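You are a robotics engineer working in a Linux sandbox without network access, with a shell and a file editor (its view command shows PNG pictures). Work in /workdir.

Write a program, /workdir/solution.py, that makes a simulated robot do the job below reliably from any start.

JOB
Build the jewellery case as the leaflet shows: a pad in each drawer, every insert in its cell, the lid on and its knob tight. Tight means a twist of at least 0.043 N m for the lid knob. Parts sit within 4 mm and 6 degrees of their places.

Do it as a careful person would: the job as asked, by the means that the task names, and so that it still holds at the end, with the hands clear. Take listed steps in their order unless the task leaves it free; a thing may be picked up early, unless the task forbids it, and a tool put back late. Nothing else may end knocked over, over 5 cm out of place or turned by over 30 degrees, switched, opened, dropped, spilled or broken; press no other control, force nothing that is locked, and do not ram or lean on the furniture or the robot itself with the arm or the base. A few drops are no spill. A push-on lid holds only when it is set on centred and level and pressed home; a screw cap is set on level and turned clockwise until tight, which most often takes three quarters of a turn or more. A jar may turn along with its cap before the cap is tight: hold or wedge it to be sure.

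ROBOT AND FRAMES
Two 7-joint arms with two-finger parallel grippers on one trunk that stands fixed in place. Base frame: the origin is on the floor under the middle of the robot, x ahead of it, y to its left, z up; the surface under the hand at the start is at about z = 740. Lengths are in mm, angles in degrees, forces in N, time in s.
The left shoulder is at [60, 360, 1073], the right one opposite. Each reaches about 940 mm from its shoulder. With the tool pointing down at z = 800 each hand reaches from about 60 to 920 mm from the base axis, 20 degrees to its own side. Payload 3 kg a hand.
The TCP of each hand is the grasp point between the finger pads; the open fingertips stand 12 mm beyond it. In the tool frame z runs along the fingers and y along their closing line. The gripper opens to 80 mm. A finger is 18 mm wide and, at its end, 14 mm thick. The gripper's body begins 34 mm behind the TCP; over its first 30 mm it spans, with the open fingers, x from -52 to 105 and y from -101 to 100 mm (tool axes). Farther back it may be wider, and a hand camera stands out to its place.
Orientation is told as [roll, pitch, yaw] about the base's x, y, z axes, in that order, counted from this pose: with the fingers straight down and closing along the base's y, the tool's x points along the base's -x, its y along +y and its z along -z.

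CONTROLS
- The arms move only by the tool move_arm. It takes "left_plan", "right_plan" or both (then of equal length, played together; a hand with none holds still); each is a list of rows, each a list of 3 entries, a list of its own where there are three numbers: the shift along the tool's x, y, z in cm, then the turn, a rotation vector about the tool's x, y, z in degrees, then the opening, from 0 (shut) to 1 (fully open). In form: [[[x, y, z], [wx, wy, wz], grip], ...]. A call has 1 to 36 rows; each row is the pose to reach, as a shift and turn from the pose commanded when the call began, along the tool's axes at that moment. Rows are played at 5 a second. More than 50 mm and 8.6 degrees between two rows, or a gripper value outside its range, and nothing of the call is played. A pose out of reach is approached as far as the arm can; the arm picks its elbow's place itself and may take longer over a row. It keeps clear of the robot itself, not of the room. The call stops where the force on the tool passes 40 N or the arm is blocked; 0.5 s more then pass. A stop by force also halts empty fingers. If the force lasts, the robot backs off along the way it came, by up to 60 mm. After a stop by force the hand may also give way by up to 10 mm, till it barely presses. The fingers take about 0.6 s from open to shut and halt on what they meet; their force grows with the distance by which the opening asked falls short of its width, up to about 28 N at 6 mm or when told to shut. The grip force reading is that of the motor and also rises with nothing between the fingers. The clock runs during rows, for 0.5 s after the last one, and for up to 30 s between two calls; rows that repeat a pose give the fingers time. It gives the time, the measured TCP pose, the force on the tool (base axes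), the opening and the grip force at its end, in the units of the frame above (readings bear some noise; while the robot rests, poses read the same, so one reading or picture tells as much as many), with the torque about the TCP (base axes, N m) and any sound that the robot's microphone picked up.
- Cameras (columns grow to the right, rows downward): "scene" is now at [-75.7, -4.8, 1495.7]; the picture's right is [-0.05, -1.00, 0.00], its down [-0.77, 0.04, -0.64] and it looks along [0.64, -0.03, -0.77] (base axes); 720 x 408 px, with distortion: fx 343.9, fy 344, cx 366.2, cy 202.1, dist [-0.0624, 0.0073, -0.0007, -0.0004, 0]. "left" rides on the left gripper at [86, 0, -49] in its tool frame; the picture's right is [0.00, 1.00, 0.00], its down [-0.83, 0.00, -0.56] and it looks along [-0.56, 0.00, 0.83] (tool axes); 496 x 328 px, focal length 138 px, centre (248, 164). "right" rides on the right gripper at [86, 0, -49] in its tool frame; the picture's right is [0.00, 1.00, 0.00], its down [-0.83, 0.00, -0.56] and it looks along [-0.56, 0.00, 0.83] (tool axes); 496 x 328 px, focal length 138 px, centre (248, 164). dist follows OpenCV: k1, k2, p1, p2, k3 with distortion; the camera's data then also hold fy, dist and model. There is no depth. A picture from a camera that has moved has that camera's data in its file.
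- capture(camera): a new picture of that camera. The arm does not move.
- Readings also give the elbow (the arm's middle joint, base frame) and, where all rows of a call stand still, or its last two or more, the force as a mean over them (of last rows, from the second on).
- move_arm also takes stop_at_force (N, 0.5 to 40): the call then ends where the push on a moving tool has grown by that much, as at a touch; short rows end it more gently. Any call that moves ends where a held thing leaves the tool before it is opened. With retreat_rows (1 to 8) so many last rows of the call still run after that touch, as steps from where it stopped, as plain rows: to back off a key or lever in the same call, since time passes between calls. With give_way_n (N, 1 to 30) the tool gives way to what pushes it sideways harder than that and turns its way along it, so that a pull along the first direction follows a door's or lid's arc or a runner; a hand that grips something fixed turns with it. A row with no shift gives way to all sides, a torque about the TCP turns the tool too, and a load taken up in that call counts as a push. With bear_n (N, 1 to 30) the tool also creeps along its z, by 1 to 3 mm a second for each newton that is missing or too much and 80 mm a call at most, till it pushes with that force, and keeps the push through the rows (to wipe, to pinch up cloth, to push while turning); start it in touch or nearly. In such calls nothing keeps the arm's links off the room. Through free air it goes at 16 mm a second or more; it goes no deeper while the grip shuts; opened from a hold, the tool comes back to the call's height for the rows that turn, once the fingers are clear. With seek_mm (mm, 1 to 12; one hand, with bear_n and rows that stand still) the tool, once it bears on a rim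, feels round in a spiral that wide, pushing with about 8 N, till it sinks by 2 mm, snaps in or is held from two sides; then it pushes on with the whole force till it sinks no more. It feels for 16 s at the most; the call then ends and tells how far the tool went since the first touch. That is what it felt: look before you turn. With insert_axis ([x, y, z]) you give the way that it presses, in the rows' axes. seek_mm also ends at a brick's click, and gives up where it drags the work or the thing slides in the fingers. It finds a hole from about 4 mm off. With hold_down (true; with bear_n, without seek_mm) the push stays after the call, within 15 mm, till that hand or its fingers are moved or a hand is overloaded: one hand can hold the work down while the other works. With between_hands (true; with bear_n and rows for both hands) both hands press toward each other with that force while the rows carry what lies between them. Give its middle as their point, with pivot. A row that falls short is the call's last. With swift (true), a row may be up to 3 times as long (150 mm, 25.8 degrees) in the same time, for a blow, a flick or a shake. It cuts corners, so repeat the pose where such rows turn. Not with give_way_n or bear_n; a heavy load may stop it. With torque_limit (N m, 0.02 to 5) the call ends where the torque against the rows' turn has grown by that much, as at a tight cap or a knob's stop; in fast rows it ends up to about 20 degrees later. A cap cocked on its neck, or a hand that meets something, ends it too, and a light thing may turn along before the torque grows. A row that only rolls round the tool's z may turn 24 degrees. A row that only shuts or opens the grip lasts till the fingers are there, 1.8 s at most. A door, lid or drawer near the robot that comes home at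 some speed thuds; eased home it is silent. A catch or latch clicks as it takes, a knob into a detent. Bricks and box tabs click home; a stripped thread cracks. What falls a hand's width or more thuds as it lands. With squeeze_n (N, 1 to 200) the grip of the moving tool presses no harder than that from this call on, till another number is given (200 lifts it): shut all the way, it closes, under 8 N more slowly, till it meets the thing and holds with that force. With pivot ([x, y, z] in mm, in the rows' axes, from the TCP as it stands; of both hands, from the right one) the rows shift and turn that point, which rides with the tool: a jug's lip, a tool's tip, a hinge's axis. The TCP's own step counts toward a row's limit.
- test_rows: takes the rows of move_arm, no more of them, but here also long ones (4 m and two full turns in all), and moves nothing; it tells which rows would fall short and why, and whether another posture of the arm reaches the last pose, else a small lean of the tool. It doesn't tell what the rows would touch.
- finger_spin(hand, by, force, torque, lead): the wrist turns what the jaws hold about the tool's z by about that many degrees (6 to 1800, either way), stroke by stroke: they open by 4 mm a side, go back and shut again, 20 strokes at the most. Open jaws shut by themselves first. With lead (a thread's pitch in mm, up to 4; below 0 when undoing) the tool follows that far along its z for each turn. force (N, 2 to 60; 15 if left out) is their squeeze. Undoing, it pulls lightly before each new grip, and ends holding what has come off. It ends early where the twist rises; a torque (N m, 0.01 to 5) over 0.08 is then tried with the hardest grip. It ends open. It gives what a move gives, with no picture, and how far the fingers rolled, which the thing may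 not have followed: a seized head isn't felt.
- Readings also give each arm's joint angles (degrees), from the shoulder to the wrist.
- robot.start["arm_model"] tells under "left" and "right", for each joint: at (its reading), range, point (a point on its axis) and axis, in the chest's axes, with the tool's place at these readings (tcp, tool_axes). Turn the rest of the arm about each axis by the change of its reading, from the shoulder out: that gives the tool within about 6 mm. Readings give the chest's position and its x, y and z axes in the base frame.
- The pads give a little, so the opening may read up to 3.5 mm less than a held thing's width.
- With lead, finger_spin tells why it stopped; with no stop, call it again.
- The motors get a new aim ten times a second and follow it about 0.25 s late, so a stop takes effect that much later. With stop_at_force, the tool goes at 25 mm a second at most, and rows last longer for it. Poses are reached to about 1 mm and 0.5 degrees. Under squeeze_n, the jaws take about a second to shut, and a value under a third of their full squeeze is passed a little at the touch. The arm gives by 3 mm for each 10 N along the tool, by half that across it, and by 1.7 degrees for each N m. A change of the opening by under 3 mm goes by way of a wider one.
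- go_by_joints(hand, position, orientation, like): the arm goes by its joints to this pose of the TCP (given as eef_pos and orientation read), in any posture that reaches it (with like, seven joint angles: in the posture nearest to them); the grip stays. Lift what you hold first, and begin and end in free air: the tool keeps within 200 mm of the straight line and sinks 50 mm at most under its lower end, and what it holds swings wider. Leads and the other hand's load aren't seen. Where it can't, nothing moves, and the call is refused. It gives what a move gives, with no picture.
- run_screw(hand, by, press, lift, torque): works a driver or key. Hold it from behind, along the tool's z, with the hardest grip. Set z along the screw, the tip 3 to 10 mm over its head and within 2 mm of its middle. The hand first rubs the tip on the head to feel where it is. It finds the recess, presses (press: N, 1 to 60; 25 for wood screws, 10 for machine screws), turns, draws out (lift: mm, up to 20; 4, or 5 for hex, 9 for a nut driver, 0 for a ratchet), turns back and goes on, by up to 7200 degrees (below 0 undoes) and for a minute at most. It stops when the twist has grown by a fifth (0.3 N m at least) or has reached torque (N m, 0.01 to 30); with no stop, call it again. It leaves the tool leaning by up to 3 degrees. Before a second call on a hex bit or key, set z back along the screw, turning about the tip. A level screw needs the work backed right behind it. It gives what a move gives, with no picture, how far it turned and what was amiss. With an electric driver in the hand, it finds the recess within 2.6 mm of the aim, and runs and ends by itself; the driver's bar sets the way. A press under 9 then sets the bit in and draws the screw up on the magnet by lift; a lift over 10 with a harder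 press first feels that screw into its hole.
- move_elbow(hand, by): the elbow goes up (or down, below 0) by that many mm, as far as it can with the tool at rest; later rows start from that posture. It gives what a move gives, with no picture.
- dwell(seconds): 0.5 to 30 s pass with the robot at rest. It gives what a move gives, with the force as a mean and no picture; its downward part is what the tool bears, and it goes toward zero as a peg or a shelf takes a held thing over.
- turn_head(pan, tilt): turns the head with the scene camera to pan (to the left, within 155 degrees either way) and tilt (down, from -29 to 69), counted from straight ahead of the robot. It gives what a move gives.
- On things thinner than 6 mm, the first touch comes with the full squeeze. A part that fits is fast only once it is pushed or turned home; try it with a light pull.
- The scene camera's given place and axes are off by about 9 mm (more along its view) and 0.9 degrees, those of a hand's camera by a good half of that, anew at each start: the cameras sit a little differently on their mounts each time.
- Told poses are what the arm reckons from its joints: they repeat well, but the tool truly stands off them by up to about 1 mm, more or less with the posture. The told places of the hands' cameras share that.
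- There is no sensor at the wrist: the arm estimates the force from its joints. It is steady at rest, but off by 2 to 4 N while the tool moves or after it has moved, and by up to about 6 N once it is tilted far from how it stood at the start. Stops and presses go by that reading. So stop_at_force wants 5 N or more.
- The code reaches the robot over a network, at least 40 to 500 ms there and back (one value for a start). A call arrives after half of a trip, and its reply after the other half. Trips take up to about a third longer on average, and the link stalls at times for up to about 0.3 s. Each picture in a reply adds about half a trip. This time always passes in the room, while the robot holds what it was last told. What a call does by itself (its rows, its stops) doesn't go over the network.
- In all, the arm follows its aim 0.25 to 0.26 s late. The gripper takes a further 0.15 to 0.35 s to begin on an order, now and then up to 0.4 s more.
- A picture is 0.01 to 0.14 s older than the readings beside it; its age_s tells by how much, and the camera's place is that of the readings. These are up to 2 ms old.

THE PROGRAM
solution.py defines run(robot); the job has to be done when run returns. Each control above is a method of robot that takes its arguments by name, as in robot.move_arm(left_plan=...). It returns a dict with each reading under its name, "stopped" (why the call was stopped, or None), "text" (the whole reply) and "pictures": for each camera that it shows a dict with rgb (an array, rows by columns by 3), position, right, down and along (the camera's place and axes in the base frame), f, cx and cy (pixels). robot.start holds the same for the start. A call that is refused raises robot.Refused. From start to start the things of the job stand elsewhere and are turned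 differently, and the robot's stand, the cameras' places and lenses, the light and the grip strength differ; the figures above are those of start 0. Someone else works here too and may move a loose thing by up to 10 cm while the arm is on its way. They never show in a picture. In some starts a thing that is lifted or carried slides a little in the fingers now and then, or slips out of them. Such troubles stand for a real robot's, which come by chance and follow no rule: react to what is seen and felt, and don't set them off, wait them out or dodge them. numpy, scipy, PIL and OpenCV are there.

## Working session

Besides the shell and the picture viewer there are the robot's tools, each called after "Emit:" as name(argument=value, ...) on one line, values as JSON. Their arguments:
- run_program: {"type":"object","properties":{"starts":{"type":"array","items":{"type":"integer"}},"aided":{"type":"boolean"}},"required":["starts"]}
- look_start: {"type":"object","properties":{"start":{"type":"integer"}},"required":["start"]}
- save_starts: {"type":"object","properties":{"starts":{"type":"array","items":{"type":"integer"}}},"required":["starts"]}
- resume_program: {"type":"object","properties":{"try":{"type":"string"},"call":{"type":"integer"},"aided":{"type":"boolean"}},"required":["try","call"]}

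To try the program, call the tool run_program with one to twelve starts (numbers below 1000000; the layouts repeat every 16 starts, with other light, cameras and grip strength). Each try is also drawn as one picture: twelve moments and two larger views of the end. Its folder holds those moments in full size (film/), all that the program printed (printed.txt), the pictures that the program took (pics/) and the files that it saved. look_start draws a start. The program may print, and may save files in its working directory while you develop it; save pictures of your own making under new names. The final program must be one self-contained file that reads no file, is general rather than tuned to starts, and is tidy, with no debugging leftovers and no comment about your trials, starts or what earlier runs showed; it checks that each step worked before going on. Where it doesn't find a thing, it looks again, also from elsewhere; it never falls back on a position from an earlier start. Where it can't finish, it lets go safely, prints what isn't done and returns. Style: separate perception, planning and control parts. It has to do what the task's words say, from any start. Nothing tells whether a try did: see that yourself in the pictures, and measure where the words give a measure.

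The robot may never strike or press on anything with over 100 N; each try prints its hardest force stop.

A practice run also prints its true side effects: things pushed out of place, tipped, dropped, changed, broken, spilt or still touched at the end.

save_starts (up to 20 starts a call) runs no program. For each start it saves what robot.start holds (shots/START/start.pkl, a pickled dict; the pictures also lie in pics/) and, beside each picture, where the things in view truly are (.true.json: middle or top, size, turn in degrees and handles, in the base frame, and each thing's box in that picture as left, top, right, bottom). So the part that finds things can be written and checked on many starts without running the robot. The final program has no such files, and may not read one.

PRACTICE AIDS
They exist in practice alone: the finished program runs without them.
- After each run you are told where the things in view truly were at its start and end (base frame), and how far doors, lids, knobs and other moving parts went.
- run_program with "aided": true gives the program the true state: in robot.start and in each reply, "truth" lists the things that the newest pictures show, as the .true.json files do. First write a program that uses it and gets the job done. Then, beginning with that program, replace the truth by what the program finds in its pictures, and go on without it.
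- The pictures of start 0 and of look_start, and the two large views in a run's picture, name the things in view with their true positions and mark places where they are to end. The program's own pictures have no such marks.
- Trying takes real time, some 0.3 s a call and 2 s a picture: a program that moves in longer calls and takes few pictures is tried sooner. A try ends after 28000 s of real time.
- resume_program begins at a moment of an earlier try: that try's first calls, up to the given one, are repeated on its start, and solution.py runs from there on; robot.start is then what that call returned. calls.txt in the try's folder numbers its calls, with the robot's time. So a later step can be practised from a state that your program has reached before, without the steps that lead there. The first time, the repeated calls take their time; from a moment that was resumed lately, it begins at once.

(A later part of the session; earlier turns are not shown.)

```bash
cd /workdir && cat src/30_vision.py
```

```text
# ====================================================================================== perception


def soft(value, low, high):
    return np.clip((value - low) / (high - low), 0, 1)


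def sample(image, points):
    """Bilinear samples of an image at an (n, m, 2) array of pixel positions."""
    points = points.astype(np.float32)
    return cv2.remap(image, points[..., 0], points[..., 1], cv2.INTER_LINEAR,
                     borderMode=cv2.BORDER_REPLICATE)


def told_pose(picture):
    axes = np.array([picture["right"], picture["down"], picture["along"]], float).T
    return make_pose(picture["position"], Rotation.from_matrix(axes).as_matrix())


class Camera:
    """A hand's camera: how it is said to sit on the tool, and how it is found to."""

    def __init__(self, picture, tool):
        self.told_mount = inverse(tool) @ told_pose(picture)
        self.mount = self.told_mount


class View:
    """A picture with its camera, balanced so that the table is neutral and of brightness one."""

    def __init__(self, picture, camera, tool, opening, bench):
        rgb = np.asarray(picture["rgb"], np.float32)[..., :3]
        self.camera, self.f = camera, float(picture["f"])
        self.centre = np.array([picture["cx"], picture["cy"]], float) - 0.5
        self.tool = make_pose(tool[:3, 3], (told_pose(picture) @ inverse(camera.told_mount))[:3, :3])
        self.hand, self.beside_hand = [Thing(hand_shape(opening), self.tool)], None
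        self.carried = {thing: Thing(thing.shape, thing.pose) for thing in bench.things if thing.carried}
        self.height, self.width = rgb.shape[:2]
        self.image = (rgb / self._table_colour(rgb, bench)).astype(np.float32)
        smooth = cv2.GaussianBlur(self.image, (0, 0), 0.6)
        self.gradients = [cv2.Scharr(smooth, cv2.CV_32F, *d, scale=1 / 32) for d in ((1, 0), (0, 1))]
        red, green, blue = np.moveaxis(smooth, 2, 0)
        self.brightness = smooth.mean(axis=2)
        redness = (red - green) / (red + green + 0.08)
        warmth = (green - blue) / (green + blue + 0.08)
        red_line = cv2.morphologyEx(redness - warmth.clip(0), cv2.MORPH_TOPHAT, np.ones((5, 5), np.uint8))
        self.colours = {
            "red": np.maximum(soft(redness, 0.10, 0.24) * soft(-warmth, -0.08, -0.02),
                              soft(red_line, 0.025, 0.065) * soft(redness - warmth.clip(0), 0.01, 0.04) * soft(self.brightness, 0.35, 0.5)),
            "wood": soft((red - blue) / (red + blue + 0.08), 0.10, 0.20) * soft(warmth, 0.02, 0.07),
            "blue": soft((blue - red) / (blue + red + 0.08), 0.18, 0.32),
            "dark": soft(-smooth.max(axis=2), -0.45, -0.28) * soft(-np.abs(redness), -0.25, -0.13)
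            * soft((red - blue) / (blue + red + 0.08), -0.3, -0.15),
        }

    @property
    def pose(self):
        return self.tool @ self.camera.mount

    def _table_colour(self, rgb, bench):
        """The usual colour of the pixels that look at the bare table."""
        rows, columns = np.mgrid[0:self.height:3, 0:self.width:3].reshape(2, -1)
        points = self.on_plane(np.c_[columns, rows], TABLE_Z)
        if bench.ground is None:
            on_table = (points[:, 0] > 420) & (points[:, 0] < 800) & (np.abs(points[:, 1]) < 380)
        else:
            on_table = bench.ground.room_at(points) > 15
        for covers in (bench.things, ()):
            bare = on_table & (self.unhidden(covers)[rows, columns] > 0.9)
            if bare.sum() > 300:
                break
        pixels = rgb[rows, columns][bare if bare.sum() > 300 else slice(None)] + 1.0
        brightness = pixels.sum(axis=1)
        return np.median(pixels[brightness > 0.7 * np.median(brightness)], axis=0)

    def project(self, points):
        local = apply(inverse(self.pose), points)
        return local[..., :2] / np.maximum(local[..., 2:], 1.0) * self.f + self.centre

    def depth(self, points):
        return apply(inverse(self.pose), points)[..., 2]

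    def rays(self, pixels):
        flat = (np.asarray(pixels, float) - self.centre) / self.f
        return np.concatenate([flat, np.ones_like(flat[..., :1])], axis=-1) @ self.pose[:3, :3].T

    def on_plane(self, pixels, z):
        rays = self.rays(pixels)
        return self.pose[:3, 3] + rays * (z - self.pose[2, 3]) / np.minimum(rays[..., 2:], -1e-3)

    def holds(self, pixels, margin=0.0):
        return ((pixels >= margin) & (pixels <= np.array([self.width, self.height]) - 1 - margin)).all(axis=-1)

    def layer(self, colour):
        """How much each pixel has that colour. A pillow has the table's hue and only stands out as lighter."""
        if colour != "pillow":
            return self.colours[colour]
        plain = 1 - np.max(list(self.colours.values()), axis=0)
        around = cv2.GaussianBlur(self.brightness * plain, (0, 0), 16) / (cv2.GaussianBlur(plain, (0, 0), 16) + 1e-3)
        neutral = soft(-np.abs(self.image[..., 2] - self.image[..., 0]) / (self.brightness + 0.05), -0.2, -0.1)
        lighter = soft(self.brightness / (around + 0.01), 0.85, 1.3)
        return (plain * neutral * (lighter - 0.33) + 0.33).astype(np.float32)

    def unhidden(self, things=()):
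        """One where neither the hand, nor what it holds, nor any of the things covers the picture."""
        if self.beside_hand is None:
            rows, columns = np.mgrid[0:self.height:4, 0:self.width:4] + 1.5
            free = np.isinf(self.first_hits(np.c_[columns.ravel(), rows.ravel()], self.hand)[0])
            self.beside_hand = cv2.resize(free.reshape(rows.shape).astype(np.float32), (self.width, self.height))
        mask = self.beside_hand.copy()
        for thing in [thing for thing in things if not thing.carried] + list(self.carried.values()):
            corners = apply(thing.pose, thing.shape.vertices)
            if self.depth(corners).min() > 5:
                outline = cv2.convexHull(np.rint(self.project(corners)).astype(np.int32))
                cv2.polylines(cv2.fillConvexPoly(mask, outline, 0), [outline], True, 0, 3)
        return mask

    def first_hits(self, pixels, things):
        """Depth and colour of the nearest modelled solid at each pixel."""
        rays = self.rays(pixels)
        nearest, colour = np.full(len(pixels), np.inf), np.full(len(pixels), "table", dtype="U6")
        for thing in things:
            to_thing = inverse(thing.pose)
            origin, local_rays = apply(to_thing, self.pose[:3, 3]), rays @ to_thing[:3, :3].T
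            for solid in thing.shape.solids:
                corners = apply(thing.pose, solid.vertices)
                depth, outline = self.depth(corners), self.project(corners)
                if depth.max() < 5:
                    continue
                near = np.arange(len(pixels))
                if depth.min() > 5:
                    near = near[((pixels >= outline.min(axis=0)) & (pixels <= outline.max(axis=0))).all(axis=1)]
                if len(near):
                    found = solid.depths(origin, local_rays[near])
                    closer = found < nearest[near]
                    nearest[near[closer]], colour[near[closer]] = found[closer], solid.colour
        return nearest, colour


class Edges:
    """Points on the visible outlines of a thing's model, and where the picture shows them."""

    def __init__(self, view, thing, others=(), spacing=3.0):
        self.view, self.thing = view, thing
        found = [self._outline(index, solid, spacing) for index, solid in enumerate(thing.shape.solids)]
        found = [part for part in found if part is not None] or [np.zeros((0, 9))]
        table = np.concatenate(found)
        pixels = view.project(apply(thing.pose, table[:, :3]))
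        inside = view.holds(pixels, 4)
        table, pixels = table[inside], pixels[inside]
        scene = [thing] + view.hand + [other for other in others if other is not thing and not other.carried]
        scene += [then for other, then in view.carried.items() if other is not thing]
        steps = np.array([-0.05, 0.05, -1.8, 1.8])[:, None, None]
        depths, colours = view.first_hits((pixels + steps * table[:, 3:5]).reshape(-1, 2), scene)
        depths, colours = depths.reshape(4, -1), colours.reshape(4, -1)
        own_depth = view.depth(apply(thing.pose, table[:, :3]))
        own_colour = np.array([solid.colour for solid in thing.shape.solids])[table[:, 5].astype(int)]
        keep = ((depths[0] > own_depth - 1.0) & (colours[0] == own_colour) & (colours[1] != own_colour)
                & (depths[1] > own_depth - 1.0) & (colours != "hand").all(axis=0)
                & (colours[2] == colours[0]) & (colours[3] == colours[1])
                & ~((colours[1] == "dark") & (thing.shape is DRAWER)))
        self.points, self.normals, self.source = table[keep, :3], table[keep, 3:5], table[keep, 5:]
        self.inner, self.outer = colours[0][keep], colours[1][keep]
        self.seen, self.weights = pixels[keep], np.zeros(keep.sum())

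    def _outline(self, index, solid, spacing):
        """Rows of: point in the thing's frame, outward normal in the picture, solid, two vertices, share."""
        view = self.view
        corners = apply(self.thing.pose, solid.vertices)
        depth = view.depth(corners)
        if depth.min() < 5 or solid.colour == "hand":
            return None
        flat = view.project(corners)
        first = cv2.convexHull(flat.astype(np.float32), returnPoints=False).ravel()
        second = np.roll(first, -1)
        along = flat[second] - flat[first]
        length = np.linalg.norm(along, axis=1) + 1e-9
        ends = np.cumsum(length)
        marks = np.arange(spacing / 2, min(ends[-1], 4000), spacing)
        side = np.searchsorted(ends, marks)
        along = along / length[:, None]
        to_end = ends[side] - marks
        sharp = (along * np.roll(along, -1, axis=0)).sum(axis=1) < 0.8
        clear = ~((sharp[side] & (to_end < 1.2)) | (np.roll(sharp, 1)[side] & (length[side] - to_end < 1.2)))
        side, share = side[clear], 1 - to_end[clear] / length[side[clear]]
        a, b = first[side], second[side]
        share = share * depth[a] / (share * depth[a] + (1 - share) * depth[b])
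        points = solid.vertices[a] + share[:, None] * (solid.vertices[b] - solid.vertices[a])
        return np.c_[points, along[side, 1], -along[side, 0], np.full(len(a), index), a, b, share]

    def search(self, reach):
        """Looks across each outline point for the nearest edge that has the right colours."""
        view, normals = self.view, self.normals
        if not len(normals):
            return self
        pixels = view.project(apply(self.thing.pose, self.points))
        offsets = np.arange(-np.ceil(reach) - 2, np.ceil(reach) + 2.1, 0.5)
        line = pixels[:, None] + offsets[None, :, None] * normals[:, None]
        sideways = np.c_[-normals[:, 1], normals[:, 0]][:, None]
        slope = sum(sample(view.gradients[k], line + t * sideways) * normals[:, k, None, None]
                    for k in (0, 1) for t in (-0.8, 0.8)) / 2
        strength = np.linalg.norm(slope, axis=2)
        red_side = ((self.outer == "red") * 1.0 - (self.inner == "red")) * (self.inner != "wood") * (self.outer != "wood")
        reddening = (slope[..., 0] - slope[..., 1:].mean(axis=2)) * red_side[:, None]
        strength = np.where(red_side[:, None] != 0, 3 * reddening.clip(0), strength)
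        agreement = np.zeros_like(strength)
        for name, colour in view.colours.items():
            profile = sample(colour, line)
            drop = np.roll(profile, 3, axis=1) - np.roll(profile, -4, axis=1)
            rise = np.roll(profile, -3, axis=1) - np.roll(profile, 4, axis=1)
            agreement = np.maximum(agreement, np.where((self.inner == name)[:, None], drop, 0))
            agreement = np.maximum(agreement, np.where((self.outer == name)[:, None], rise, 0))
        plain = ~np.isin(self.inner, list(view.colours)) & ~np.isin(self.outer, list(view.colours))
        agreement[plain] = np.where(self.inner[plain, None] == "pillow", 0.6 + 0.4 * (slope[plain].sum(axis=2) < 0), 0.3)
        peak = (strength >= np.roll(strength, 1, axis=1)) & (strength > np.roll(strength, -1, axis=1))
        usable = peak & (np.abs(offsets) <= reach) & view.holds(line, 1.5)
        quality = usable * soft(agreement, 0.15, 0.6) * soft(strength, 0.015, 0.12)
        best = (quality * np.exp(-0.5 * (offsets / reach) ** 2)).argmax(axis=1).clip(2, len(offsets) - 3)
        rows = np.arange(len(best))
        near = np.stack([strength[rows, best + k] for k in range(-2, 3)], axis=1)
        curve = near @ np.array([2, -1, -2, -1, 2]) / 7
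        fine = np.clip(-(near @ np.arange(-2, 3) / 10) / np.minimum(curve, -1e-6), -1, 1) * 0.5
        self.seen = pixels + (offsets[best] + fine)[:, None] * normals
        self.weights = quality[rows, best]
        return self

    def residuals(self):
        """Distances in pixels from the model's outline to the edges found."""
        return ((self.seen - self.view.project(apply(self.thing.pose, self.points))) * self.normals).sum(axis=1)

    def jacobians(self, about=np.eye(4)):
        """How the outline moves with a frame on the thing and with the camera, each in its own axes."""
        to_camera = inverse(self.view.pose) @ self.thing.pose
        local = apply(to_camera, self.points)
        rate = np.c_[self.normals, -(self.normals * local[:, :2]).sum(axis=1) / local[:, 2]]
        rate *= self.view.f / local[:, 2:]
        own = rate @ (to_camera @ about)[:3, :3]
        return (np.c_[own, np.radians(np.cross(apply(inverse(about), self.points), own))],
                -np.c_[rate, np.radians(np.cross(local, rate))])

    def robust_weights(self, scale):
        return self.weights / (1 + (self.residuals() / scale) ** 2) ** 2


def support(sets, tolerance=1.3):
    """The share of an outline that has edges close by: along the thing or across it, whichever is less."""
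    close = np.concatenate([(np.abs(edges.residuals()) < tolerance) & (edges.weights > 0.1) for edges in sets])
    across = np.concatenate([np.abs(edges.jacobians()[0][:, :2]).argmax(axis=1) for edges in sets])
    if len(close) < 8:
        return 0.0
    return min((close[across == k].sum() + 6 * close.mean()) / ((across == k).sum() + 6) for k in (0, 1))


def fit_pose(thing, views, freedom, others=(), reaches=(6, 4, 2.5, 1.5), about=np.eye(4)):
    """Moves a thing's pose till its outline lies on the edges in the views, and returns the support.

    freedom gives the spread allowed in each of the six coordinates of a frame on the thing."""
    start, prior = thing.pose @ about, 1 / np.maximum(freedom, 1e-3) ** 2
    for reach in reaches:
        sets = [Edges(view, thing, others).search(reach) for view in views]
        for scale in (reach, reach / 2, reach / 3):
            normal, pull = np.diag(prior), -prior * to_vector(inverse(start) @ thing.pose @ about)
            for edges in sets:
                rate, weights = edges.jacobians(about)[0], edges.robust_weights(scale)
                normal = normal + (rate.T * weights) @ rate
                pull = pull + (rate.T * weights) @ edges.residuals()
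            thing.pose = thing.pose @ about @ from_vector(np.linalg.solve(normal, pull)) @ inverse(about)
    return support(sets)
```

```bash
cd /workdir && cat src/35_find.py src/36_fallen.py
```

```text
class Grid:
    """Square cells over a patch of the table; rows run along x, columns along y."""

    def __init__(self, low, high, cell=2.5):
        self.low, self.cell = np.asarray(low, float), cell
        self.x, self.y = np.meshgrid(np.arange(low[0], high[0], cell), np.arange(low[1], high[1], cell), indexing="ij")

    def cells(self, points):
        index = np.rint((np.asarray(points)[..., :2] - self.low) / self.cell).astype(int)
        return index[..., 0].clip(0, self.x.shape[0] - 1), index[..., 1].clip(0, self.x.shape[1] - 1)

    def paint(self, image, points, value=1):
        """Fills the convex hull of the points."""
        hull = cv2.convexHull(np.rint((points[:, 1::-1] - self.low[::-1]) / self.cell * 16).astype(np.int32))
        return cv2.fillConvexPoly(image, hull, value, shift=4)

    def overhead(self, views, height, layer, hidden_by=()):
        """The mean of a layer of the views on the level at that height, and how well each cell is seen."""
        points = np.dstack([self.x, self.y, np.full_like(self.x, TABLE_Z + height)])
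        total, weight = 0.0, 1e-6
        for view in views:
            pixels, rays = view.project(points), points - view.pose[:3, 3]
            steepness = (rays[..., 2] ** 2 / (rays ** 2).sum(axis=2)) ** 2
            seen = steepness * view.holds(pixels, 2) * sample(view.unhidden(hidden_by), pixels)
            total, weight = total + seen * sample(layer(view), pixels), weight + seen
        return (total / weight).astype(np.float32), weight


WHOLE_TABLE = Grid((250, -850), (1050, 750))


def stencil(shape, yaw, cell):
    """A kernel that gives the mean over a shape's coloured top less the mean over a band beside it."""
    half = (np.ceil(shape.radius / cell) + 7) * cell
    grid = Grid((-half, -half), (half + cell / 2, half + cell / 2), cell)
    top = np.zeros(grid.x.shape, np.uint8)
    for solid in shape.solids:
        if solid.colour == shape.colour:
            grid.paint(top, apply(turn(z=yaw), solid.vertices))
    distance = ndimage.distance_transform_edt(top == 0) * cell
    band = (distance > 3) & (distance <= 12)
    if shape is CASE:
        inside = ndimage.binary_fill_holes(top)
        top, band = (distance <= 6) & ((top > 0) | ~inside), band & inside
    return (top / top.sum() - band / band.sum()).astype(np.float32)


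def candidates(shape, views, grid, allowed, count, hidden_by):
    """The poses on the table at which the views' colours look most like the shape, with their scores."""
    height = max(solid.vertices[:, 2].max() for solid in shape.solids if solid.colour == shape.colour)
    picture, weight = grid.overhead(views, height - 5 * (shape is not CASE), lambda view: view.layer(shape.colour), hidden_by)
    period = 360 if shape is FULL_RACK else 360 // max(len(shape.symmetry), 2)
    yaws = np.arange(0, period, min(12, 500 / shape.radius))
    scores = np.array([cv2.filter2D(picture, -1, stencil(shape, yaw, grid.cell)) for yaw in yaws])
    best = scores.max(axis=0) * (weight > 0.03) * allowed
    peaks = np.argwhere((best == ndimage.maximum_filter(best, 9)) & (best > 0.08))
    peaks = sorted(map(tuple, peaks), key=lambda cell: -best[cell])[:count]
    return [(best[cell], standing(grid.x[cell], grid.y[cell], TABLE_Z, yaws[scores[:, cell[0], cell[1]].argmax()]))
            for cell in peaks]


def best_views(thing, views, count):
    """The views that show a thing whole and from nearest."""
    middle = thing.centre
    around = middle + 0.7 * thing.shape.radius * np.array([(0, 0, 0), (1, 0, 0), (-1, 0, 0), (0, 1, 0), (0, -1, 0)])

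    def worth(view):
        pixels = view.project(around)
        shown = (view.holds(pixels, 2) * sample(view.unhidden(), pixels[None])[0]).mean()
        return (shown - 0.5) / np.linalg.norm(view.pose[:3, 3] - middle)

    return sorted([view for view in views if worth(view) > 0], key=worth, reverse=True)[:count]


def footprint(thing):
    """The smallest rectangle round a thing, seen from above."""
    return cv2.minAreaRect(apply(thing.pose, thing.shape.vertices)[:, :2].astype(np.float32))


def overlap(a, b):
    """The share of the smaller thing's footprint that the other one covers."""
    first, second = footprint(a), footprint(b)
    _, common = cv2.rotatedRectangleIntersection(first, second)
    if common is None:
        return 0.0
    return cv2.contourArea(cv2.convexHull(common)) / min(np.prod(first[1]), np.prod(second[1]))


def glimpses(thing, views, spots, layer):
    """For each view that shows the spots on a thing's +y or -y side: the layer there and how squarely it looks."""
    found = []
    for view in views:
        pixels = view.project(apply(thing.pose, spots))
        if view.holds(pixels, 2).all() and sample(view.unhidden(), pixels[None]).min() > 0.9:
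            middle = np.mean(spots, axis=0)
            eye = apply(inverse(thing.pose), view.pose[:3, 3]) - middle
            found.append((layer(view, pixels[None]), np.sign(middle[1]) * eye[1] / np.linalg.norm(eye)))
    return np.array(found).reshape(-1, 2).T


def face_drawer(drawer, views):
    """Turns a drawer's model round if the views show the brass knob at its other end."""
    brass = []
    for side in (-1, 1):
        head = [(x, side * (DRAWER_SIZE[1] / 2 + 8), 16) for x in (-2, 0, 2)]
        values, facing = glimpses(drawer, views, head, lambda view, at: sample(view.colours["wood"], at).mean())
        brass.append(np.average(np.r_[values, 0.15], weights=np.r_[soft(facing, -0.3, 0.1), 0.1]))
    if brass[1] > brass[0] + 0.03:
        drawer.pose = drawer.pose @ turn(z=180)


def face_case(case, views):
    """Turns the case's model so that its front is where the views show the shade of the bays. True if that is plain."""
    def shade(view, at):
        bays, wall = np.median(sample(view.image[..., 0], at).reshape(2, -1), axis=1)
        return np.log((wall + 0.02) / (bays + 0.02))

    shades = []
    for side in (-1, 1):
        spots = [(bay * BAY_PITCH + x, side * CASE_SIZE[1] / 2, z) for z in (26, 47) for bay in (-1, 0, 1) for x in (-14, 0, 14)]
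        values, facing = glimpses(case, views, spots, shade)
        shades.append(np.average(np.r_[values, 0.33], weights=np.r_[soft(facing, 0.2, 0.5), 0.05]))
    if shades[1] > shades[0]:
        case.pose = case.pose @ turn(z=180)
    return abs(shades[0] - shades[1]) > 0.18


def drawer_overhang(view, drawn):
    """How far a drawer stands out of its bay, by the end of its brass knob; infinite if the view shows none there.

    drawn(out) gives the drawer's pose for an overhang."""
    outs, end = np.arange(-12, 100, 0.5), [(x, -DRAWER_SIZE[1] / 2 - 10.7, 12) for x in range(-6, 7, 2)]
    brass = sample(view.colours["wood"], np.array([view.project(apply(drawn(out), end)) for out in outs]))
    brass = ndimage.uniform_filter(brass, (5, 3), mode="nearest").max(axis=1)
    peak = brass.argmax()
    return outs[peak + np.argmax(brass[peak:] < brass[peak] / 2)] if brass[peak] > 0.5 else np.inf


def centre_pillow(pillow, view):
    """Centres a pillow's model between its shaded shoulders. Returns how much longer it looks along x than y."""
    across, along = np.arange(19, 27.6, 0.25), np.arange(-13, 13.1)
    strip, shoulders = np.dstack(np.broadcast_arrays(across[:, None], along[None], 21.0)), []
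    for quarter in (0, 90, 180, 270):
        light = np.log(sample(view.image.mean(axis=2), view.project(apply(pillow.pose @ turn(z=quarter), strip))) + 0.05)
        slope = ndimage.gaussian_filter1d(light, 2.5, axis=0, order=1, mode="nearest")
        shoulders.append(across[np.median(slope, axis=1).argmin()])
    right, back, left, front = shoulders
    pillow.pose = pillow.pose @ shift((right - left) / 2, (back - front) / 2)
    return right + left - back - front


ON_TABLE = np.array([30, 30, 0, 0, 0, 30.0])


def fit_standing(thing, views, others, reaches=(4, 2.5, 1.5)):
    """Fits a thing on the table; one that is nearly square is tried in quarter turns too. Returns the support.

    A wide thing that is seen from close by may seem a little nearer or farther than it is."""
    start, trials = thing.pose, []
    freedom = np.array([30, 30, 0.3 * (thing.shape in (CASE, LID) and len(views) == 1), 0, 0, 30 * (thing.shape is not KNOB)])
    for quarter in {FULL_RACK: (0, 90, 180, 270), PILLOW: (0, 90), STUD_PAD: (0, 90)}.get(thing.shape, (0,)):
        thing.pose = start @ turn(z=quarter)
        share = fit_pose(thing, views, freedom, others, reaches)
        closeness = sum(Edges(view, thing, others).search(2).robust_weights(1.5).sum() for view in views)
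        trials.append((closeness, share, thing.pose))
    _, share, pose = max(trials, key=lambda trial: trial[0])
    thing.pose = raised(pose, start[2, 3] - pose[2, 3])
    return share


def find(wanted, views, grid, allowed=True, known=(), least=0.1):
    """Finds things of the wanted shapes (one for each entry) that stand on the table beside the known ones."""
    found, known = [], list(known)
    for shape in sorted(set(wanted), key=lambda shape: -shape.size.prod()):
        tall = [thing for thing in known + found if thing.shape is CASE]
        in_the_way = [thing for thing in known + found if thing.host is None]
        rated = []
        for score, pose in candidates(shape, views, grid, allowed, 2 * wanted.count(shape) + 5, tall + known):
            thing = Thing(shape, pose)
            chosen = best_views(thing, views, 4)
            if chosen and all(overlap(thing, other) < 0.3 for other in in_the_way):
                rated.append((score * fit_standing(thing, chosen, tall), thing))
        for quality, thing in sorted(rated, key=lambda pair: -pair[0]):
            missing = wanted.count(shape) - sum(other.shape is shape for other in found)
            if missing and quality > least and all(overlap(thing, other) < 0.2 for other in in_the_way + found):
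                if shape is DRAWER:
                    face_drawer(thing, views)
                found.append(thing)
    return found


def calibrate(things, views, reaches):
    """Adjusts the cameras' mounts and the things' places together till all the views agree."""
    cameras = list(dict.fromkeys(view.camera for view in views))
    first_camera = 3 * len(things)
    spread = np.r_[np.tile([30.0, 30, 30], len(things)), np.tile([6, 6, 10, 0.6, 0.6, 0.6], len(cameras))]
    tall = [thing for thing in things if thing.shape.height > 25]
    for reach in reaches:
        sets = [(index, Edges(view, thing, tall).search(reach))
                for index, thing in enumerate(things) for view in best_views(thing, views, 7)]
        for scale in (reach, reach / 2, reach / 3):
            offsets = [to_vector(inverse(camera.told_mount) @ camera.mount) for camera in cameras]
            normal, pull = np.diag(1 / spread ** 2), -np.concatenate([np.zeros(first_camera)] + offsets) / spread ** 2
            for index, edges in sets:
                with_thing, with_camera = edges.jacobians()
                rate, weights = np.c_[with_thing[:, [0, 1, 5]], with_camera], edges.robust_weights(scale)
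                columns = np.r_[3 * index + np.arange(3), first_camera + 6 * cameras.index(edges.view.camera) + np.arange(6)]
                normal[np.ix_(columns, columns)] += (rate.T * weights) @ rate
                pull[columns] += (rate.T * weights) @ edges.residuals()
            step = np.linalg.solve(normal, pull)
            for thing, (x, y, yaw) in zip(things, step[:first_camera].reshape(-1, 3)):
                thing.pose = thing.pose @ standing(x, y, 0, yaw)
            for camera, change in zip(cameras, step[first_camera:].reshape(-1, 6)):
                camera.mount = camera.mount @ from_vector(change)


def largest_patch(mask):
    labels, count = ndimage.label(mask)
    return labels == 1 + np.argmax(np.bincount(labels.ravel())[1:]) if count else mask


class Ground:
    """The table without the parts: where it is bare, and how high the carton and the leaflet stand on it."""

    CARTON_HEIGHT, LEAFLET_SLOPE = 76.0, 1.8

    def __init__(self, views, things):
        grid = WHOLE_TABLE

        def tinted(view):
            red, _, blue = np.moveaxis(cv2.GaussianBlur(view.image, (0, 0), 1.2) + 0.02, 2, 0)
            return np.maximum(soft(np.abs(np.log(blue / red)), 0.03, 0.09), soft(-view.brightness, -0.45, -0.3))

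        tint, weight = grid.overhead(views, 0, tinted, things)
        wood, _ = grid.overhead(views, 0, lambda view: view.colours["wood"], things)
        foreign = ndimage.grey_closing((tint > 0.5) & (weight > 0.01), 5)
        covered = np.zeros(grid.x.shape, np.uint8)
        for thing in things:
            grid.paint(covered, apply(thing.pose, thing.shape.vertices))
        seen = (weight > 0.01) | ndimage.binary_dilation(covered, iterations=16)
        carton = largest_patch(ndimage.binary_opening(wood > 0.5, iterations=8))
        carton = ndimage.binary_dilation(carton, iterations=2)
        places = np.array([thing.position for thing in things])
        behind = (grid.x > np.median(places[:, 0])) & (grid.y > places[:, 1].min()) & (grid.y < places[:, 1].max())
        card = largest_patch(ndimage.binary_opening(foreign & behind & ~carton, iterations=3))
        if card.any():
            card = grid.paint(np.zeros_like(covered), np.c_[grid.x[card], grid.y[card]]) > 0
            card = ndimage.maximum_filter(card, (7, 21))
        ramp = np.minimum(np.cumsum(card, axis=0) * grid.cell * self.LEAFLET_SLOPE, 310) * card
        self.heights = (TABLE_Z + np.maximum(ramp, carton * self.CARTON_HEIGHT)).astype(np.float32)
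        off_table = ndimage.grey_opening(foreign, 13) | card | carton
        self.bare = ndimage.binary_fill_holes(largest_patch(seen & ~off_table)) & ~card & ~carton
        self.room = ndimage.distance_transform_edt(np.pad(self.bare, 1))[1:-1, 1:-1] * grid.cell

    def room_at(self, points):
        """How far points are from the end of the bare table."""
        return self.room[WHOLE_TABLE.cells(points)]


def relief(things, grid, floor):
    """The height of the things' solids over each cell of the grid, on top of a floor."""
    heights = np.zeros(grid.x.shape, np.float32)
    for corners in sorted((apply(thing.pose, solid.vertices) for thing in things for solid in thing.shape.solids),
                          key=lambda corners: corners[:, 2].max()):
        grid.paint(heights, corners, float(corners[:, 2].max()))
    return np.maximum(heights, floor)


class Hull:
    """The space over a patch of the table, with how much the views agree that something new of one colour fills each cell."""

    def __init__(self, colour, views, grid, known, ground):
        self.low, self.cell = np.r_[grid.low, TABLE_Z - 2 * grid.cell], grid.cell
        levels = np.arange(self.low[2], TABLE_Z + 115, grid.cell)
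        points = np.stack(np.broadcast_arrays(grid.x[..., None], grid.y[..., None], levels), axis=-1)
        flat, total, seen = points.reshape(len(points), -1, 3), 0.0, 0.0
        for view in views:
            evidence, known_depth = self._evidence(colour, view, known, ground)
            pixels = view.project(flat)
            weight = view.holds(pixels, 1) * (view.depth(flat) < sample(known_depth, pixels))
            total, seen = total + weight * sample(evidence, pixels), seen + weight
        self.fill = (total / np.maximum(seen, 0.7 * len(views))).reshape(points.shape[:3]).astype(np.float32)
        floor = ground.heights[WHOLE_TABLE.cells(points[:, :, 0])]
        self.fill[levels < cv2.erode(relief(known, grid, floor), np.ones((2, 2), np.uint8))[..., None] - grid.cell] = -1

    @staticmethod
    def _evidence(colour, view, known, ground):
        """For each pixel: what speaks for or against the new thing, and how far the known things leave the sight free."""
        rows, columns = np.mgrid[0:view.height:2, 0:view.width:2] + 0.5
        pixels = np.c_[columns.ravel(), rows.ravel()]
        depth, colours = view.first_hits(pixels, known + view.hand)
        unclear = (colours == colour) | (colours == "hand")
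        afield = (colours == "table") & (ground.room_at(view.on_plane(pixels, TABLE_Z)) < 1)

        def image(values):
            return cv2.resize(values.reshape(rows.shape).astype(np.float32), (view.width, view.height), interpolation=cv2.INTER_NEAREST)

        shown = soft(view.layer(colour), 0.3, 0.5) if colour == "pillow" else view.layer(colour)
        evidence = np.minimum(2.5 * shown - 1.5, 1 - 0.8 * image(afield))
        return evidence.astype(np.float32), image(depth.clip(0, 2000)) * (1 - cv2.dilate(image(unclear), np.ones((5, 5), np.uint8)))

    def lumps(self, count):
        """The cells of the largest filled lumps, as points."""
        labels, _ = ndimage.label(self.fill > 0.35)
        sizes = np.bincount(labels.ravel())[1:]
        return [np.argwhere(labels == label + 1) * self.cell + self.low for label in np.argsort(-sizes)[:count] if sizes[label] > 15]

    def poses(self, shape, lump, count):
        """Distinct poses near a lump at which the shape lies best within the filled space; found by random steps uphill."""
        random = np.random.default_rng(0)
        solids = [solid.vertices for solid in shape.solids if solid.colour == shape.colour]
        body = np.array([random.dirichlet((1, 1)) @ random.choice(solids[k % len(solids)], 2) for k in range(96)]) - shape.middle
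        swarm = 1600 if shape.radius > 45 else 700
        leans = Rotation.from_rotvec(np.radians(18) * random.normal(size=(swarm, 3))) * Rotation.from_euler("z", random.uniform(0, 7, (swarm, 1)))
        turns = leans if shape in (LID, DRAWER) else Rotation.random(swarm, random_state=random)
        centres = random.choice(lump, swarm) - turns.apply(random.choice(body, swarm))

        def scores(fill, turns, centres):
            cells = (body @ turns.as_matrix().transpose(0, 2, 1) + centres[:, None] - self.low) / self.cell
            return ndimage.map_coordinates(fill, cells.reshape(-1, 3).T, order=1, cval=-1).reshape(cells.shape[:2]).mean(axis=1)

        for blur, step in ((3, 7), (1.5, 3.5), (0.7, 1.8), (0.4, 0.9)):
            fill = ndimage.gaussian_filter(self.fill, blur)
            best = scores(fill, turns, centres)
            for _ in range(24):
                twists = Rotation.from_rotvec(0.7 * step / np.sqrt(body.var(axis=0).sum() - body.var(axis=0)) * random.normal(size=centres.shape) / 2)
                trial = turns * twists, centres + step / 2 * random.normal(size=centres.shape)
                score = scores(fill, *trial)
                better = (score > best)[:, None]
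                turns = Rotation.from_quat(np.where(better, trial[0].as_quat(), turns.as_quat()))
                centres, best = np.where(better, trial[1], centres), np.maximum(score, best)
            order = np.argsort(-best)[:len(best) // 2]
            turns, centres = turns[order], centres[order]
        found = []
        for centre, axes in zip(centres, turns.as_matrix()):
            pose = make_pose(centre, axes) @ shift(*-shape.middle)
            if len(found) < count and all(mismatch(shape, pose, other) > 4 for other in found):
                found.append(pose)
        return found


def mismatch(shape, first, second):
    """How far apart the outlines of a shape at two poses lie."""
    directions = Rotation.create_group("I").apply(UP)
    reaches = [(apply(pose, shape.vertices) @ directions.T).max(axis=0) for pose in (first, second)]
    return np.abs(reaches[0] - reaches[1]).max()


def turned_about_middle(thing, x=0.0, y=0.0, z=0.0):
    return thing.pose @ shift(*thing.shape.middle) @ turn(x, y, z) @ shift(*-thing.shape.middle)


def on_table(shape, pose):
    """The pose, let down or lifted till the shape just touches the table."""
    return raised(pose, TABLE_Z - apply(pose, shape.vertices)[:, 2].min())


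def levelled(thing):
    """The nearest pose at which one of a thing's axes is plumb."""
    axis = np.abs(thing.pose[2, :3]).argmax()
    plumb = thing.pose[:3, axis] * np.sign(thing.pose[2, axis])
    centre = shift(*thing.centre)
    return centre @ make_pose(rotation=Rotation.align_vectors([UP], [plumb])[0].as_matrix()) @ inverse(centre) @ thing.pose


def fit_fallen(shape, pose, views, known, lying):
    """Fits a shape to the edges, freely or lying on the table. Returns the evidence for it, its support and the thing."""
    thing = Thing(shape, pose)
    if lying:
        thing.pose = on_table(shape, levelled(thing))
    chosen, freedom = best_views(thing, views, 3), np.array((6, 6, 0, 0, 0, 12) if lying else (6, 6, 6, 12, 12, 12), float)
    if not chosen:
        return -np.inf, 0.0, thing
    share = fit_pose(thing, chosen, freedom, known, (4, 2.5, 1.5), inverse(thing.pose) @ shift(*thing.centre))
    weights = np.concatenate([Edges(view, thing, known).search(2).robust_weights(1.2) for view in chosen])
    sunk = max(0.0, TABLE_Z - 2 - apply(thing.pose, shape.vertices)[:, 2].min())
    return (weights - 0.25).sum() * (1 + 0.12 * lying) / (1 + sunk / 5), share, thing


LOOK_ALIKES = {ROLL: [(90, 0, 0), (180, 0, 0), (270, 0, 0)], STUD_PAD: [(0, 0, 90)], PILLOW: [(0, 0, 90)], KNOB: [(180, 0, 0)],
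               DRAWER: [(0, 0, 180)]}
MARKS = {STUD_PAD: [(x, y, STUD_PAD.height) for x in (-12, 12) for y in (-11, 11)],
         LONG_DIVIDER: [(x, 0, z) for x in (-SLOT_X, SLOT_X) for z in (19, 23)], SHORT_DIVIDER: [(0, 0, z) for z in (5, 7, 9)]}


def marks_shown(shape, pose, views):
    """How plainly the views show the holes or notches of a shape at that pose."""
    marks, offsets = np.array(MARKS[shape]), np.arange(-7, 7.1, 0.5)
    contrasts, weights = [0.2], [0.1]
    for view in views:
        eye = apply(inverse(pose), view.pose[:3, 3]) - marks.mean(axis=0)
        colours = sample(view.image, view.project(apply(pose, marks[:, None] + offsets[:, None] * (1, 0, 0))))
        around = np.median(colours, axis=1, keepdims=True)
        contrast = np.linalg.norm(colours - around, axis=2) / np.linalg.norm(around, axis=2)
        contrasts.append(np.median(contrast[:, np.abs(offsets) < 3].max(axis=1)))
        weights.append(soft((eye[2] if shape is STUD_PAD else abs(eye[1])) / np.linalg.norm(eye), 0.3, 0.6) * (120 / np.linalg.norm(eye)) ** 2)
    return np.average(contrasts, weights=weights)


def find_fallen(shape, views, grid, known, ground, guesses=()):
    """Finds a thing that may lie any way up, on the table or on the known things. None if the views don't show it."""
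    allowed = ground.room_at(np.dstack([grid.x, grid.y])) > 5
    trials = [fit_fallen(shape, thing.pose, views, known, True) for thing in find([shape], views, grid, allowed, known)]
    if shape is not CASE:
        hull = Hull(shape.colour, views, grid, known, ground)
        guesses = [*guesses, *(pose for lump in hull.lumps(3) for pose in hull.poses(shape, lump, 3))]
        trials += [fit_fallen(shape, pose, views, known, False) for pose in guesses]
    for _, _, thing in sorted(trials, key=lambda trial: -trial[0])[:2]:
        low = apply(levelled(thing), shape.vertices)[:, 2].min() < TABLE_Z + 5
        poses = [thing.pose] + [turned_about_middle(thing, *angles) for angles in LOOK_ALIKES.get(shape, ())]
        trials += [fit_fallen(shape, pose, views, known, lying) for pose in poses for lying in {False, low}]
    evidence, share, thing = max(trials, key=lambda trial: trial[0], default=(0, 0, None))
    note("fallen", evidence, share, thing and (thing.centre, tilt_of(thing.pose)))
    if evidence <= 0 or share < 0.3:
        return None
    poses = [thing.pose, turned_about_middle(thing, 180)]
    if shape in MARKS:
        thing.pose = max(poses, key=lambda pose: marks_shown(shape, pose, best_views(thing, views, 3)))
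    elif shape not in (ROLL, KNOB):
        thing.pose = min(poses, key=tilt_of)
    return thing
```

```bash
cd /workdir && cat src/38_bench.py src/40_reach.py src/50_arm.py
```

```text
STOCK = [CASE, FULL_RACK, LID, KNOB] + [DRAWER, PAD, ROLL] * 3 + [STUD_PAD, PILLOW] * 2
LANDMARKS = [CASE, FULL_RACK, LID] + [DRAWER, PAD] * 3 + [STUD_PAD] * 2
LEAST_SUPPORT = collections.defaultdict(lambda: 0.42, {PILLOW: 0.3, ROLL: 0.55})


class Bench:
    """What is known of the table and of the things on it."""

    def __init__(self, things=(), ground=None):
        self.things, self.ground, self.lost = list(things), ground, None
        self.lengthwise = collections.Counter()     # for each pillow, the evidence that its x is the longer side

    def without(self, things):
        return Bench([thing for thing in self.things if not any(thing is out or thing.rides(out) for out in things)], self.ground)

    def take_stock(self, views):
        """Calibrates the cameras and finds all the parts. Returns the shapes that are missing."""
        landmarks = find(LANDMARKS, views, WHOLE_TABLE, least=0.04)
        if len(landmarks) < 3:
            return STOCK
        calibrate([thing for thing in landmarks if thing.shape not in (CASE, FULL_RACK)], views, (6, 4, 2.5))
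        self.ground = Ground(views, find(LANDMARKS, views, WHOLE_TABLE))
        self.things = find(STOCK, views, WHOLE_TABLE, self.ground.room > 8)
        calibrate([thing for thing in self.things if thing.shape is not PILLOW], views, (2.5, 1.5))
        missing = list(STOCK)
        for thing in self.things:
            missing.remove(thing.shape)
        for rack in self.all(FULL_RACK):
            rack.shape = RACK
            self.things += [Thing(shape, seat, rack) for shape, seat in RACK_SEATS]
        return missing

    def all(self, shape):
        return [thing for thing in self.things if thing.shape is shape]

    def loose(self):
        return [thing for thing in self.things if thing.host is None and thing.shape is not RACK]

    def near(self, thing, margin=60):
        return [other for other in self.things if other is not thing and np.linalg.norm(
            other.position[:2] - thing.position[:2]) < other.shape.radius + thing.shape.radius + margin]

    def measure(self, thing, view, freedom, reaches=(5, 3, 2, 1.5), about=np.eye(4)):
        """Corrects a thing's pose from a close view. False, and no change, if the view doesn't show it there."""
        before = thing.pose
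        share = fit_pose(thing, [view], np.array(freedom, float), self.near(thing), reaches, about)
        note("measure", thing, share, to_vector(inverse(before @ about) @ thing.pose @ about), view)
        if share < LEAST_SUPPORT[thing.shape]:
            thing.pose = before
        return share >= LEAST_SUPPORT[thing.shape]

    def measure_standing(self, thing, view):
        """The same for a thing that stands on the table."""
        before = thing.pose
        share = fit_standing(thing, [view], self.near(thing), (6, 3, 2, 1.5))
        note("standing", thing, share, to_vector(inverse(before) @ thing.pose), view)
        if share < LEAST_SUPPORT[thing.shape]:
            thing.pose = before
            return False
        if thing.shape is DRAWER:
            face_drawer(thing, [view])
        if thing.shape is PILLOW:
            thing.pose = thing.pose @ turn(z=90 * round((yaw_of(before) - yaw_of(thing.pose)) / 90))
            self.lengthwise[thing] += centre_pillow(thing, view)
            note("lengthwise", self.lengthwise[thing])
            if self.lengthwise[thing] < 0:
                thing.pose, self.lengthwise[thing] = thing.pose @ turn(z=90), -self.lengthwise[thing]
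        return True

    def measure_held(self, thing, view):
        """The same for a thing in the fingers, which may have slid down or swung between them."""
        seat, corners = thing.seat, thing.shape.vertices
        freedom = (0.05, 0.02, 6, 0.02, 5, 10 if thing.shape is LID else 0.02)
        self.measure(thing, view, freedom, (7, 4, 2.5, 1.5), inverse(seat) @ shift(z=TIP / 2))
        if np.abs(apply(thing.seat, corners) - apply(seat, corners)).max() < 1.5 and thing.shape is not LID:
            thing.seat = seat

    def search(self, thing, views, radius=160):
        """Looks for a thing that isn't where it was. True if it is found standing on the table."""
        grid = Grid(np.maximum(thing.position[:2] - radius - thing.shape.radius, WHOLE_TABLE.low),
                    np.minimum(thing.position[:2] + radius + thing.shape.radius, (1050, 750)))
        known = [other for other in self.things if other is not thing and not other.rides(thing)]
        allowed = self.ground.room_at(np.dstack([grid.x, grid.y])) > 5
        found = find([thing.shape], views, grid, allowed, known, 0.15)
        note("search", thing, [t.position for t in found])
        if found:
            turned = abs(wrap(yaw_of(found[0].pose) - yaw_of(thing.pose))) > 90
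            thing.host, thing.pose = None, found[0].pose @ turn(z=180 * turned)
            if thing.shape is DRAWER:
                face_drawer(thing, views)
            self.lengthwise[thing] = 0
        return bool(found)

    def keep_track(self, view, apart_from):
        """Follows the loose things in a view that have been moved since they were last seen."""
        for thing in self.loose():
            if thing is not apart_from and np.linalg.norm(thing.position[:2] - view.tool[:2, 3]) < 200:
                edges = Edges(view, thing, self.near(thing, 120)).search(3)
                if len(edges.points) > 12 and support([edges], 2.0) < 0.2:
                    self.search(thing, [view])

# ======================================================================================== planning

LONGEST_STRETCH = 695.0


class Reach:
    """Which tool poses an arm can take, and the ways between them."""

    def __init__(self, start, name):
        model = start["arm_model"][name]
        self.shoulder = np.add(start["chest position"], model["point"][1])
        self.side = 1.0 if name == "left" else -1.0
        self.shoulder_sense = np.sign(model["axis"][0][2])
        self.wrist_sense = -np.sign(np.dot(model["axis"][6], model["tool_axes"][2]))
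        low, high = model["range"][6]
        self.wrist_middle, self.wrist_span = self.wrist_sense * (low + high) / 2, (high - low) / 2

    def bearing(self, pose):
        x, y = pose[:2, 3] - self.shoulder[:2]
        return np.degrees(np.arctan2(y, x))

    def wrist_turn(self, pose):
        """The last joint's angle, counted from the middle of its range."""
        return wrap(tool_yaw(pose) - self.bearing(pose) - self.wrist_middle)

    def posture(self, pose):
        """Rough joint angles for a pose with the elbow up."""
        wrist = self.wrist_sense * (self.wrist_turn(pose) + self.wrist_middle)
        return [float(self.shoulder_sense * self.bearing(pose)), 25.0, 0.0, 100.0, 0.0, 75.0, float(wrist)]

    def stretch(self, pose):
        """The distance from the shoulder to the wrist."""
        axis = pose[:3, 2]
        to_flange = pose[:3, 3] - 210 * axis - self.shoulder
        outward = to_flange - (to_flange @ axis) * axis
        return np.linalg.norm(to_flange - 88 * outward / np.linalg.norm(outward))

    def cost(self, pose):
        """Grows as the pose nears the arm's limits; infinite beyond them."""
        sideways_lean = np.degrees(np.arcsin((turn(z=-self.bearing(pose)) @ pose)[1, 2]))
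        wrist_room = self.wrist_span - abs(self.wrist_turn(pose)) - 1.3 * abs(sideways_lean)
        stretch = self.stretch(pose)
        if not 225 < stretch < LONGEST_STRETCH or wrist_room < 14:
            return np.inf
        return max(0.0, stretch - 620) / 60 + max(0.0, 35 - wrist_room) / 20

    def leg(self, start, goal, step=45.0):
        """Rows on a straight line that speed up and slow down gently, turning the way the wrist allows."""
        yaws = [self.wrist_turn(pose) + self.bearing(pose) + self.wrist_middle for pose in (start, goal)]
        ends = np.array([np.r_[to_vector(turn(z=-yaw) @ pose @ TOOL_DOWN)[3:5], yaw, pose[:3, 3]]
                         for yaw, pose in zip(yaws, (start, goal))])
        change = ends[1] - ends[0]
        count = int(np.ceil(max(np.linalg.norm(change[3:]) / step, np.linalg.norm(change[:3]) / 7.5, 1)))
        speeds = np.convolve(np.ones(count), np.ones(min(count, 3)))
        states = ends[0] + np.cumsum(speeds)[:, None] / speeds.sum() * change
        return [standing(*state[3:], state[2]) @ turn(*state[:2]) @ TOOL_DOWN for state in states]

# ========================================================================================= control


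class Setback(Exception):
    """A step didn't work, and the job goes on from how things are."""


class Stuck(Exception):
    """The job can't go on."""


class Arm:
    """One arm with its gripper and its camera."""

    def __init__(self, robot, name, bench):
        self.robot, self.name, self.bench = robot, name, bench
        self.reach = Reach(robot.start, name)
        self.tool = Thing(hand_shape(FULL_OPENING), np.eye(4))
        self.read(robot.start)
        self.aim, self.grip = self.pose, min(self.opening, FULL_OPENING)
        self.camera = Camera(robot.start["pictures"][name], self.pose)
        self.load, self.grasp, self.held_opening, self.parked = None, None, 0.0, False

    def read(self, reply):
        angles = Rotation.from_euler("xyz", reply[self.name + "_orientation"], degrees=True)
        self.pose = self.tool.pose = make_pose(reply[self.name + "_eef_pos"], angles.as_matrix()) @ TOOL_DOWN
        self.opening, self.joints = reply[self.name + "_opening"], reply[self.name + "_joint angles"]
        self.force = np.array(reply[self.name + "_wrist_force"], float)
        self.reply = reply

    def send(self, poses, **options):
        """One call with a row for each pose. True if the last one was reached without a stop."""
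        steps = [to_vector(inverse(self.aim) @ pose) for pose in poses]
        rows = [[(step[:3] / 10).tolist(), step[3:].tolist(), self.grip / FULL_OPENING] for step in steps]
        self.read(self.robot.move_arm(**{self.name + "_plan": rows}, **options))
        distance, angle = gap(poses[-1], self.pose)
        reached = not self.reply["stopped"] and distance < 6 and angle < 3
        self.aim = poses[-1] if reached and "bear_n" not in options else self.pose
        return reached

    def play(self, poses, grip=None, **options):
        """Plays rows through the poses. True if the last one was reached without a stop."""
        self.grip = self.grip if grip is None else float(np.clip(grip, 0, FULL_OPENING))
        reached = True
        while poses and reached:
            count = next((k + 1 for k, pose in enumerate(poses[:36]) if gap(self.aim, pose)[1] > 130), 36)
            reached, poses = self.send(poses[:count], **options), poses[count:]
        if self.load is not None:
            self.check_load()
        return reached

    def check_load(self):
        if "left the tool" in (self.reply["stopped"] or ""):
            self.send([self.aim] * 8)
        if self.opening < max(self.held_opening / 2, self.held_opening - 12):
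            note("DROPPED", self.load, self.load.position, self.opening)
            self.bench.lost, self.load = self.load, None
            self.bench.lost.ride(None)
            raise Setback(f"the {self.bench.lost.shape.name} slipped out of the fingers")

    @property
    def wound_up(self):
        """Whether the elbow has swung far round from the top."""
        return abs(self.joints[2]) > 60 and abs(self.joints[1]) > 10

    def unwind(self):
        """Brings the elbow back to the top. The tool swings on the way, so it must be in free air."""
        angles = Rotation.from_matrix((self.aim @ TOOL_DOWN)[:3, :3]).as_euler("xyz", degrees=True)
        try:
            self.read(self.robot.go_by_joints(hand=self.name, position=self.aim[:3, 3].tolist(), orientation=angles.tolist(),
                                              like=self.reach.posture(self.aim)))
        except self.robot.Refused as why:
            note("refused", why)
            self.read(self.robot.move_elbow(hand=self.name, by=200))
        self.aim = self.pose
        note("unwound", self.name, self.joints)

    def go(self, *goals, grip=None, step=45.0, rest=0, **options):
        """Straight legs through the goals, with so many still rows at the end."""
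        poses = [self.aim]
        for goal in goals:
            poses += self.reach.leg(poses[-1], goal, step)
        return self.play(poses[1:] + [poses[-1]] * rest, grip, **options)

    def arrive(self, goal, run_up, points, tries=5):
        """Comes to the goal by way of the run-up, and again with a corrected aim while the joints'
        friction leaves the points (in the tool frame) off to the side."""
        aim, direction = goal, run_up / np.linalg.norm(run_up)
        for _ in range(tries):
            if not self.go(make_pose(run_up) @ aim, aim, step=10, rest=3):
                return False
            error = apply(self.pose, points) - apply(goal, points)
            note("arrive", np.abs(error).max(axis=0))
            if np.abs(error - np.outer(error @ direction, direction)).max() < 0.35:
                break
            aim = aim @ between(np.eye(4), inverse(self.pose) @ goal, 0.8)
        return True

    def feel(self, move, force=7.0, step=3.0):
        """Shifts the tool, stopping at a touch. Returns by how much it fell short."""
        start, length = self.aim, np.linalg.norm(move)
        before, count = self.pose[:3, 3], int(np.ceil(length / step))
        self.play([make_pose(move * k / count) @ start for k in range(1, count + 1)], stop_at_force=force)
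        note("feel", move, self.pose[:3, 3] - before, self.force, bool(self.reply["stopped"]))
        return length - (self.pose[:3, 3] - before) @ move / length

    def press(self, force, **options):
        """Bears straight down with that force."""
        down = self.aim[:3, :3].T @ -UP
        self.play([self.aim] * 8, bear_n=force, insert_axis=down.tolist(), **options)
        note("press", force, options, self.pose[:3, 3], self.force, _told(self.reply))

    def spin(self, degrees, torque):
        """Turns what is between the fingers clockwise and lets go of it. True if the twist rose to the torque."""
        self.read(self.robot.finger_spin(hand=self.name, by=degrees, force=15, torque=torque, lead=THREAD_PITCH))
        self.aim, self.grip = self.pose, self.opening
        note("spin", self.pose[:3, 3], self.reply["stopped"], _told(self.reply))
        return "twist" in self.reply["text"]

    def set_grip(self, opening, squeeze=200):
        self.play([self.aim], opening, squeeze_n=squeeze)

    def take(self, thing, grasp):
        """Shuts the fingers on a thing. False, with the fingers open again, if they don't find its width."""
        self.set_grip(0, SQUEEZE.get(thing.shape, 200))
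        if thing.shape is PILLOW:
            self.play([self.aim] * 6)
        note("grip", thing, self.opening, grasp.width, self.reply[self.name + "_gripper_force"])
        least = grasp.width / 2 if thing.shape is PILLOW else max(grasp.width - 4, 0.4)
        if not least < self.opening < grasp.width + 2:
            self.set_grip(max(grasp.opening, self.opening + 5))
            return False
        offset = to_vector(inverse(grasp.on(thing)) @ self.pose) * (1, 0, 1, 0, 1, 0)
        thing.host, thing.seat = self.tool, inverse(grasp.pose @ from_vector(offset))
        self.load, self.grasp, self.held_opening = thing, grasp, self.opening
        return True

    def let_go(self, host, seat, play=7.0):
        """Opens the fingers by so much and leaves the load at its seat in the host, or on the table."""
        self.load.host, self.load.seat, self.load = host, seat, None
        self.set_grip(self.grasp.width + play)

    def look(self):
        picture = self.robot.capture(camera=self.name)["pictures"][self.name]
        return View(picture, self.camera, self.pose, self.opening, self.bench)
```

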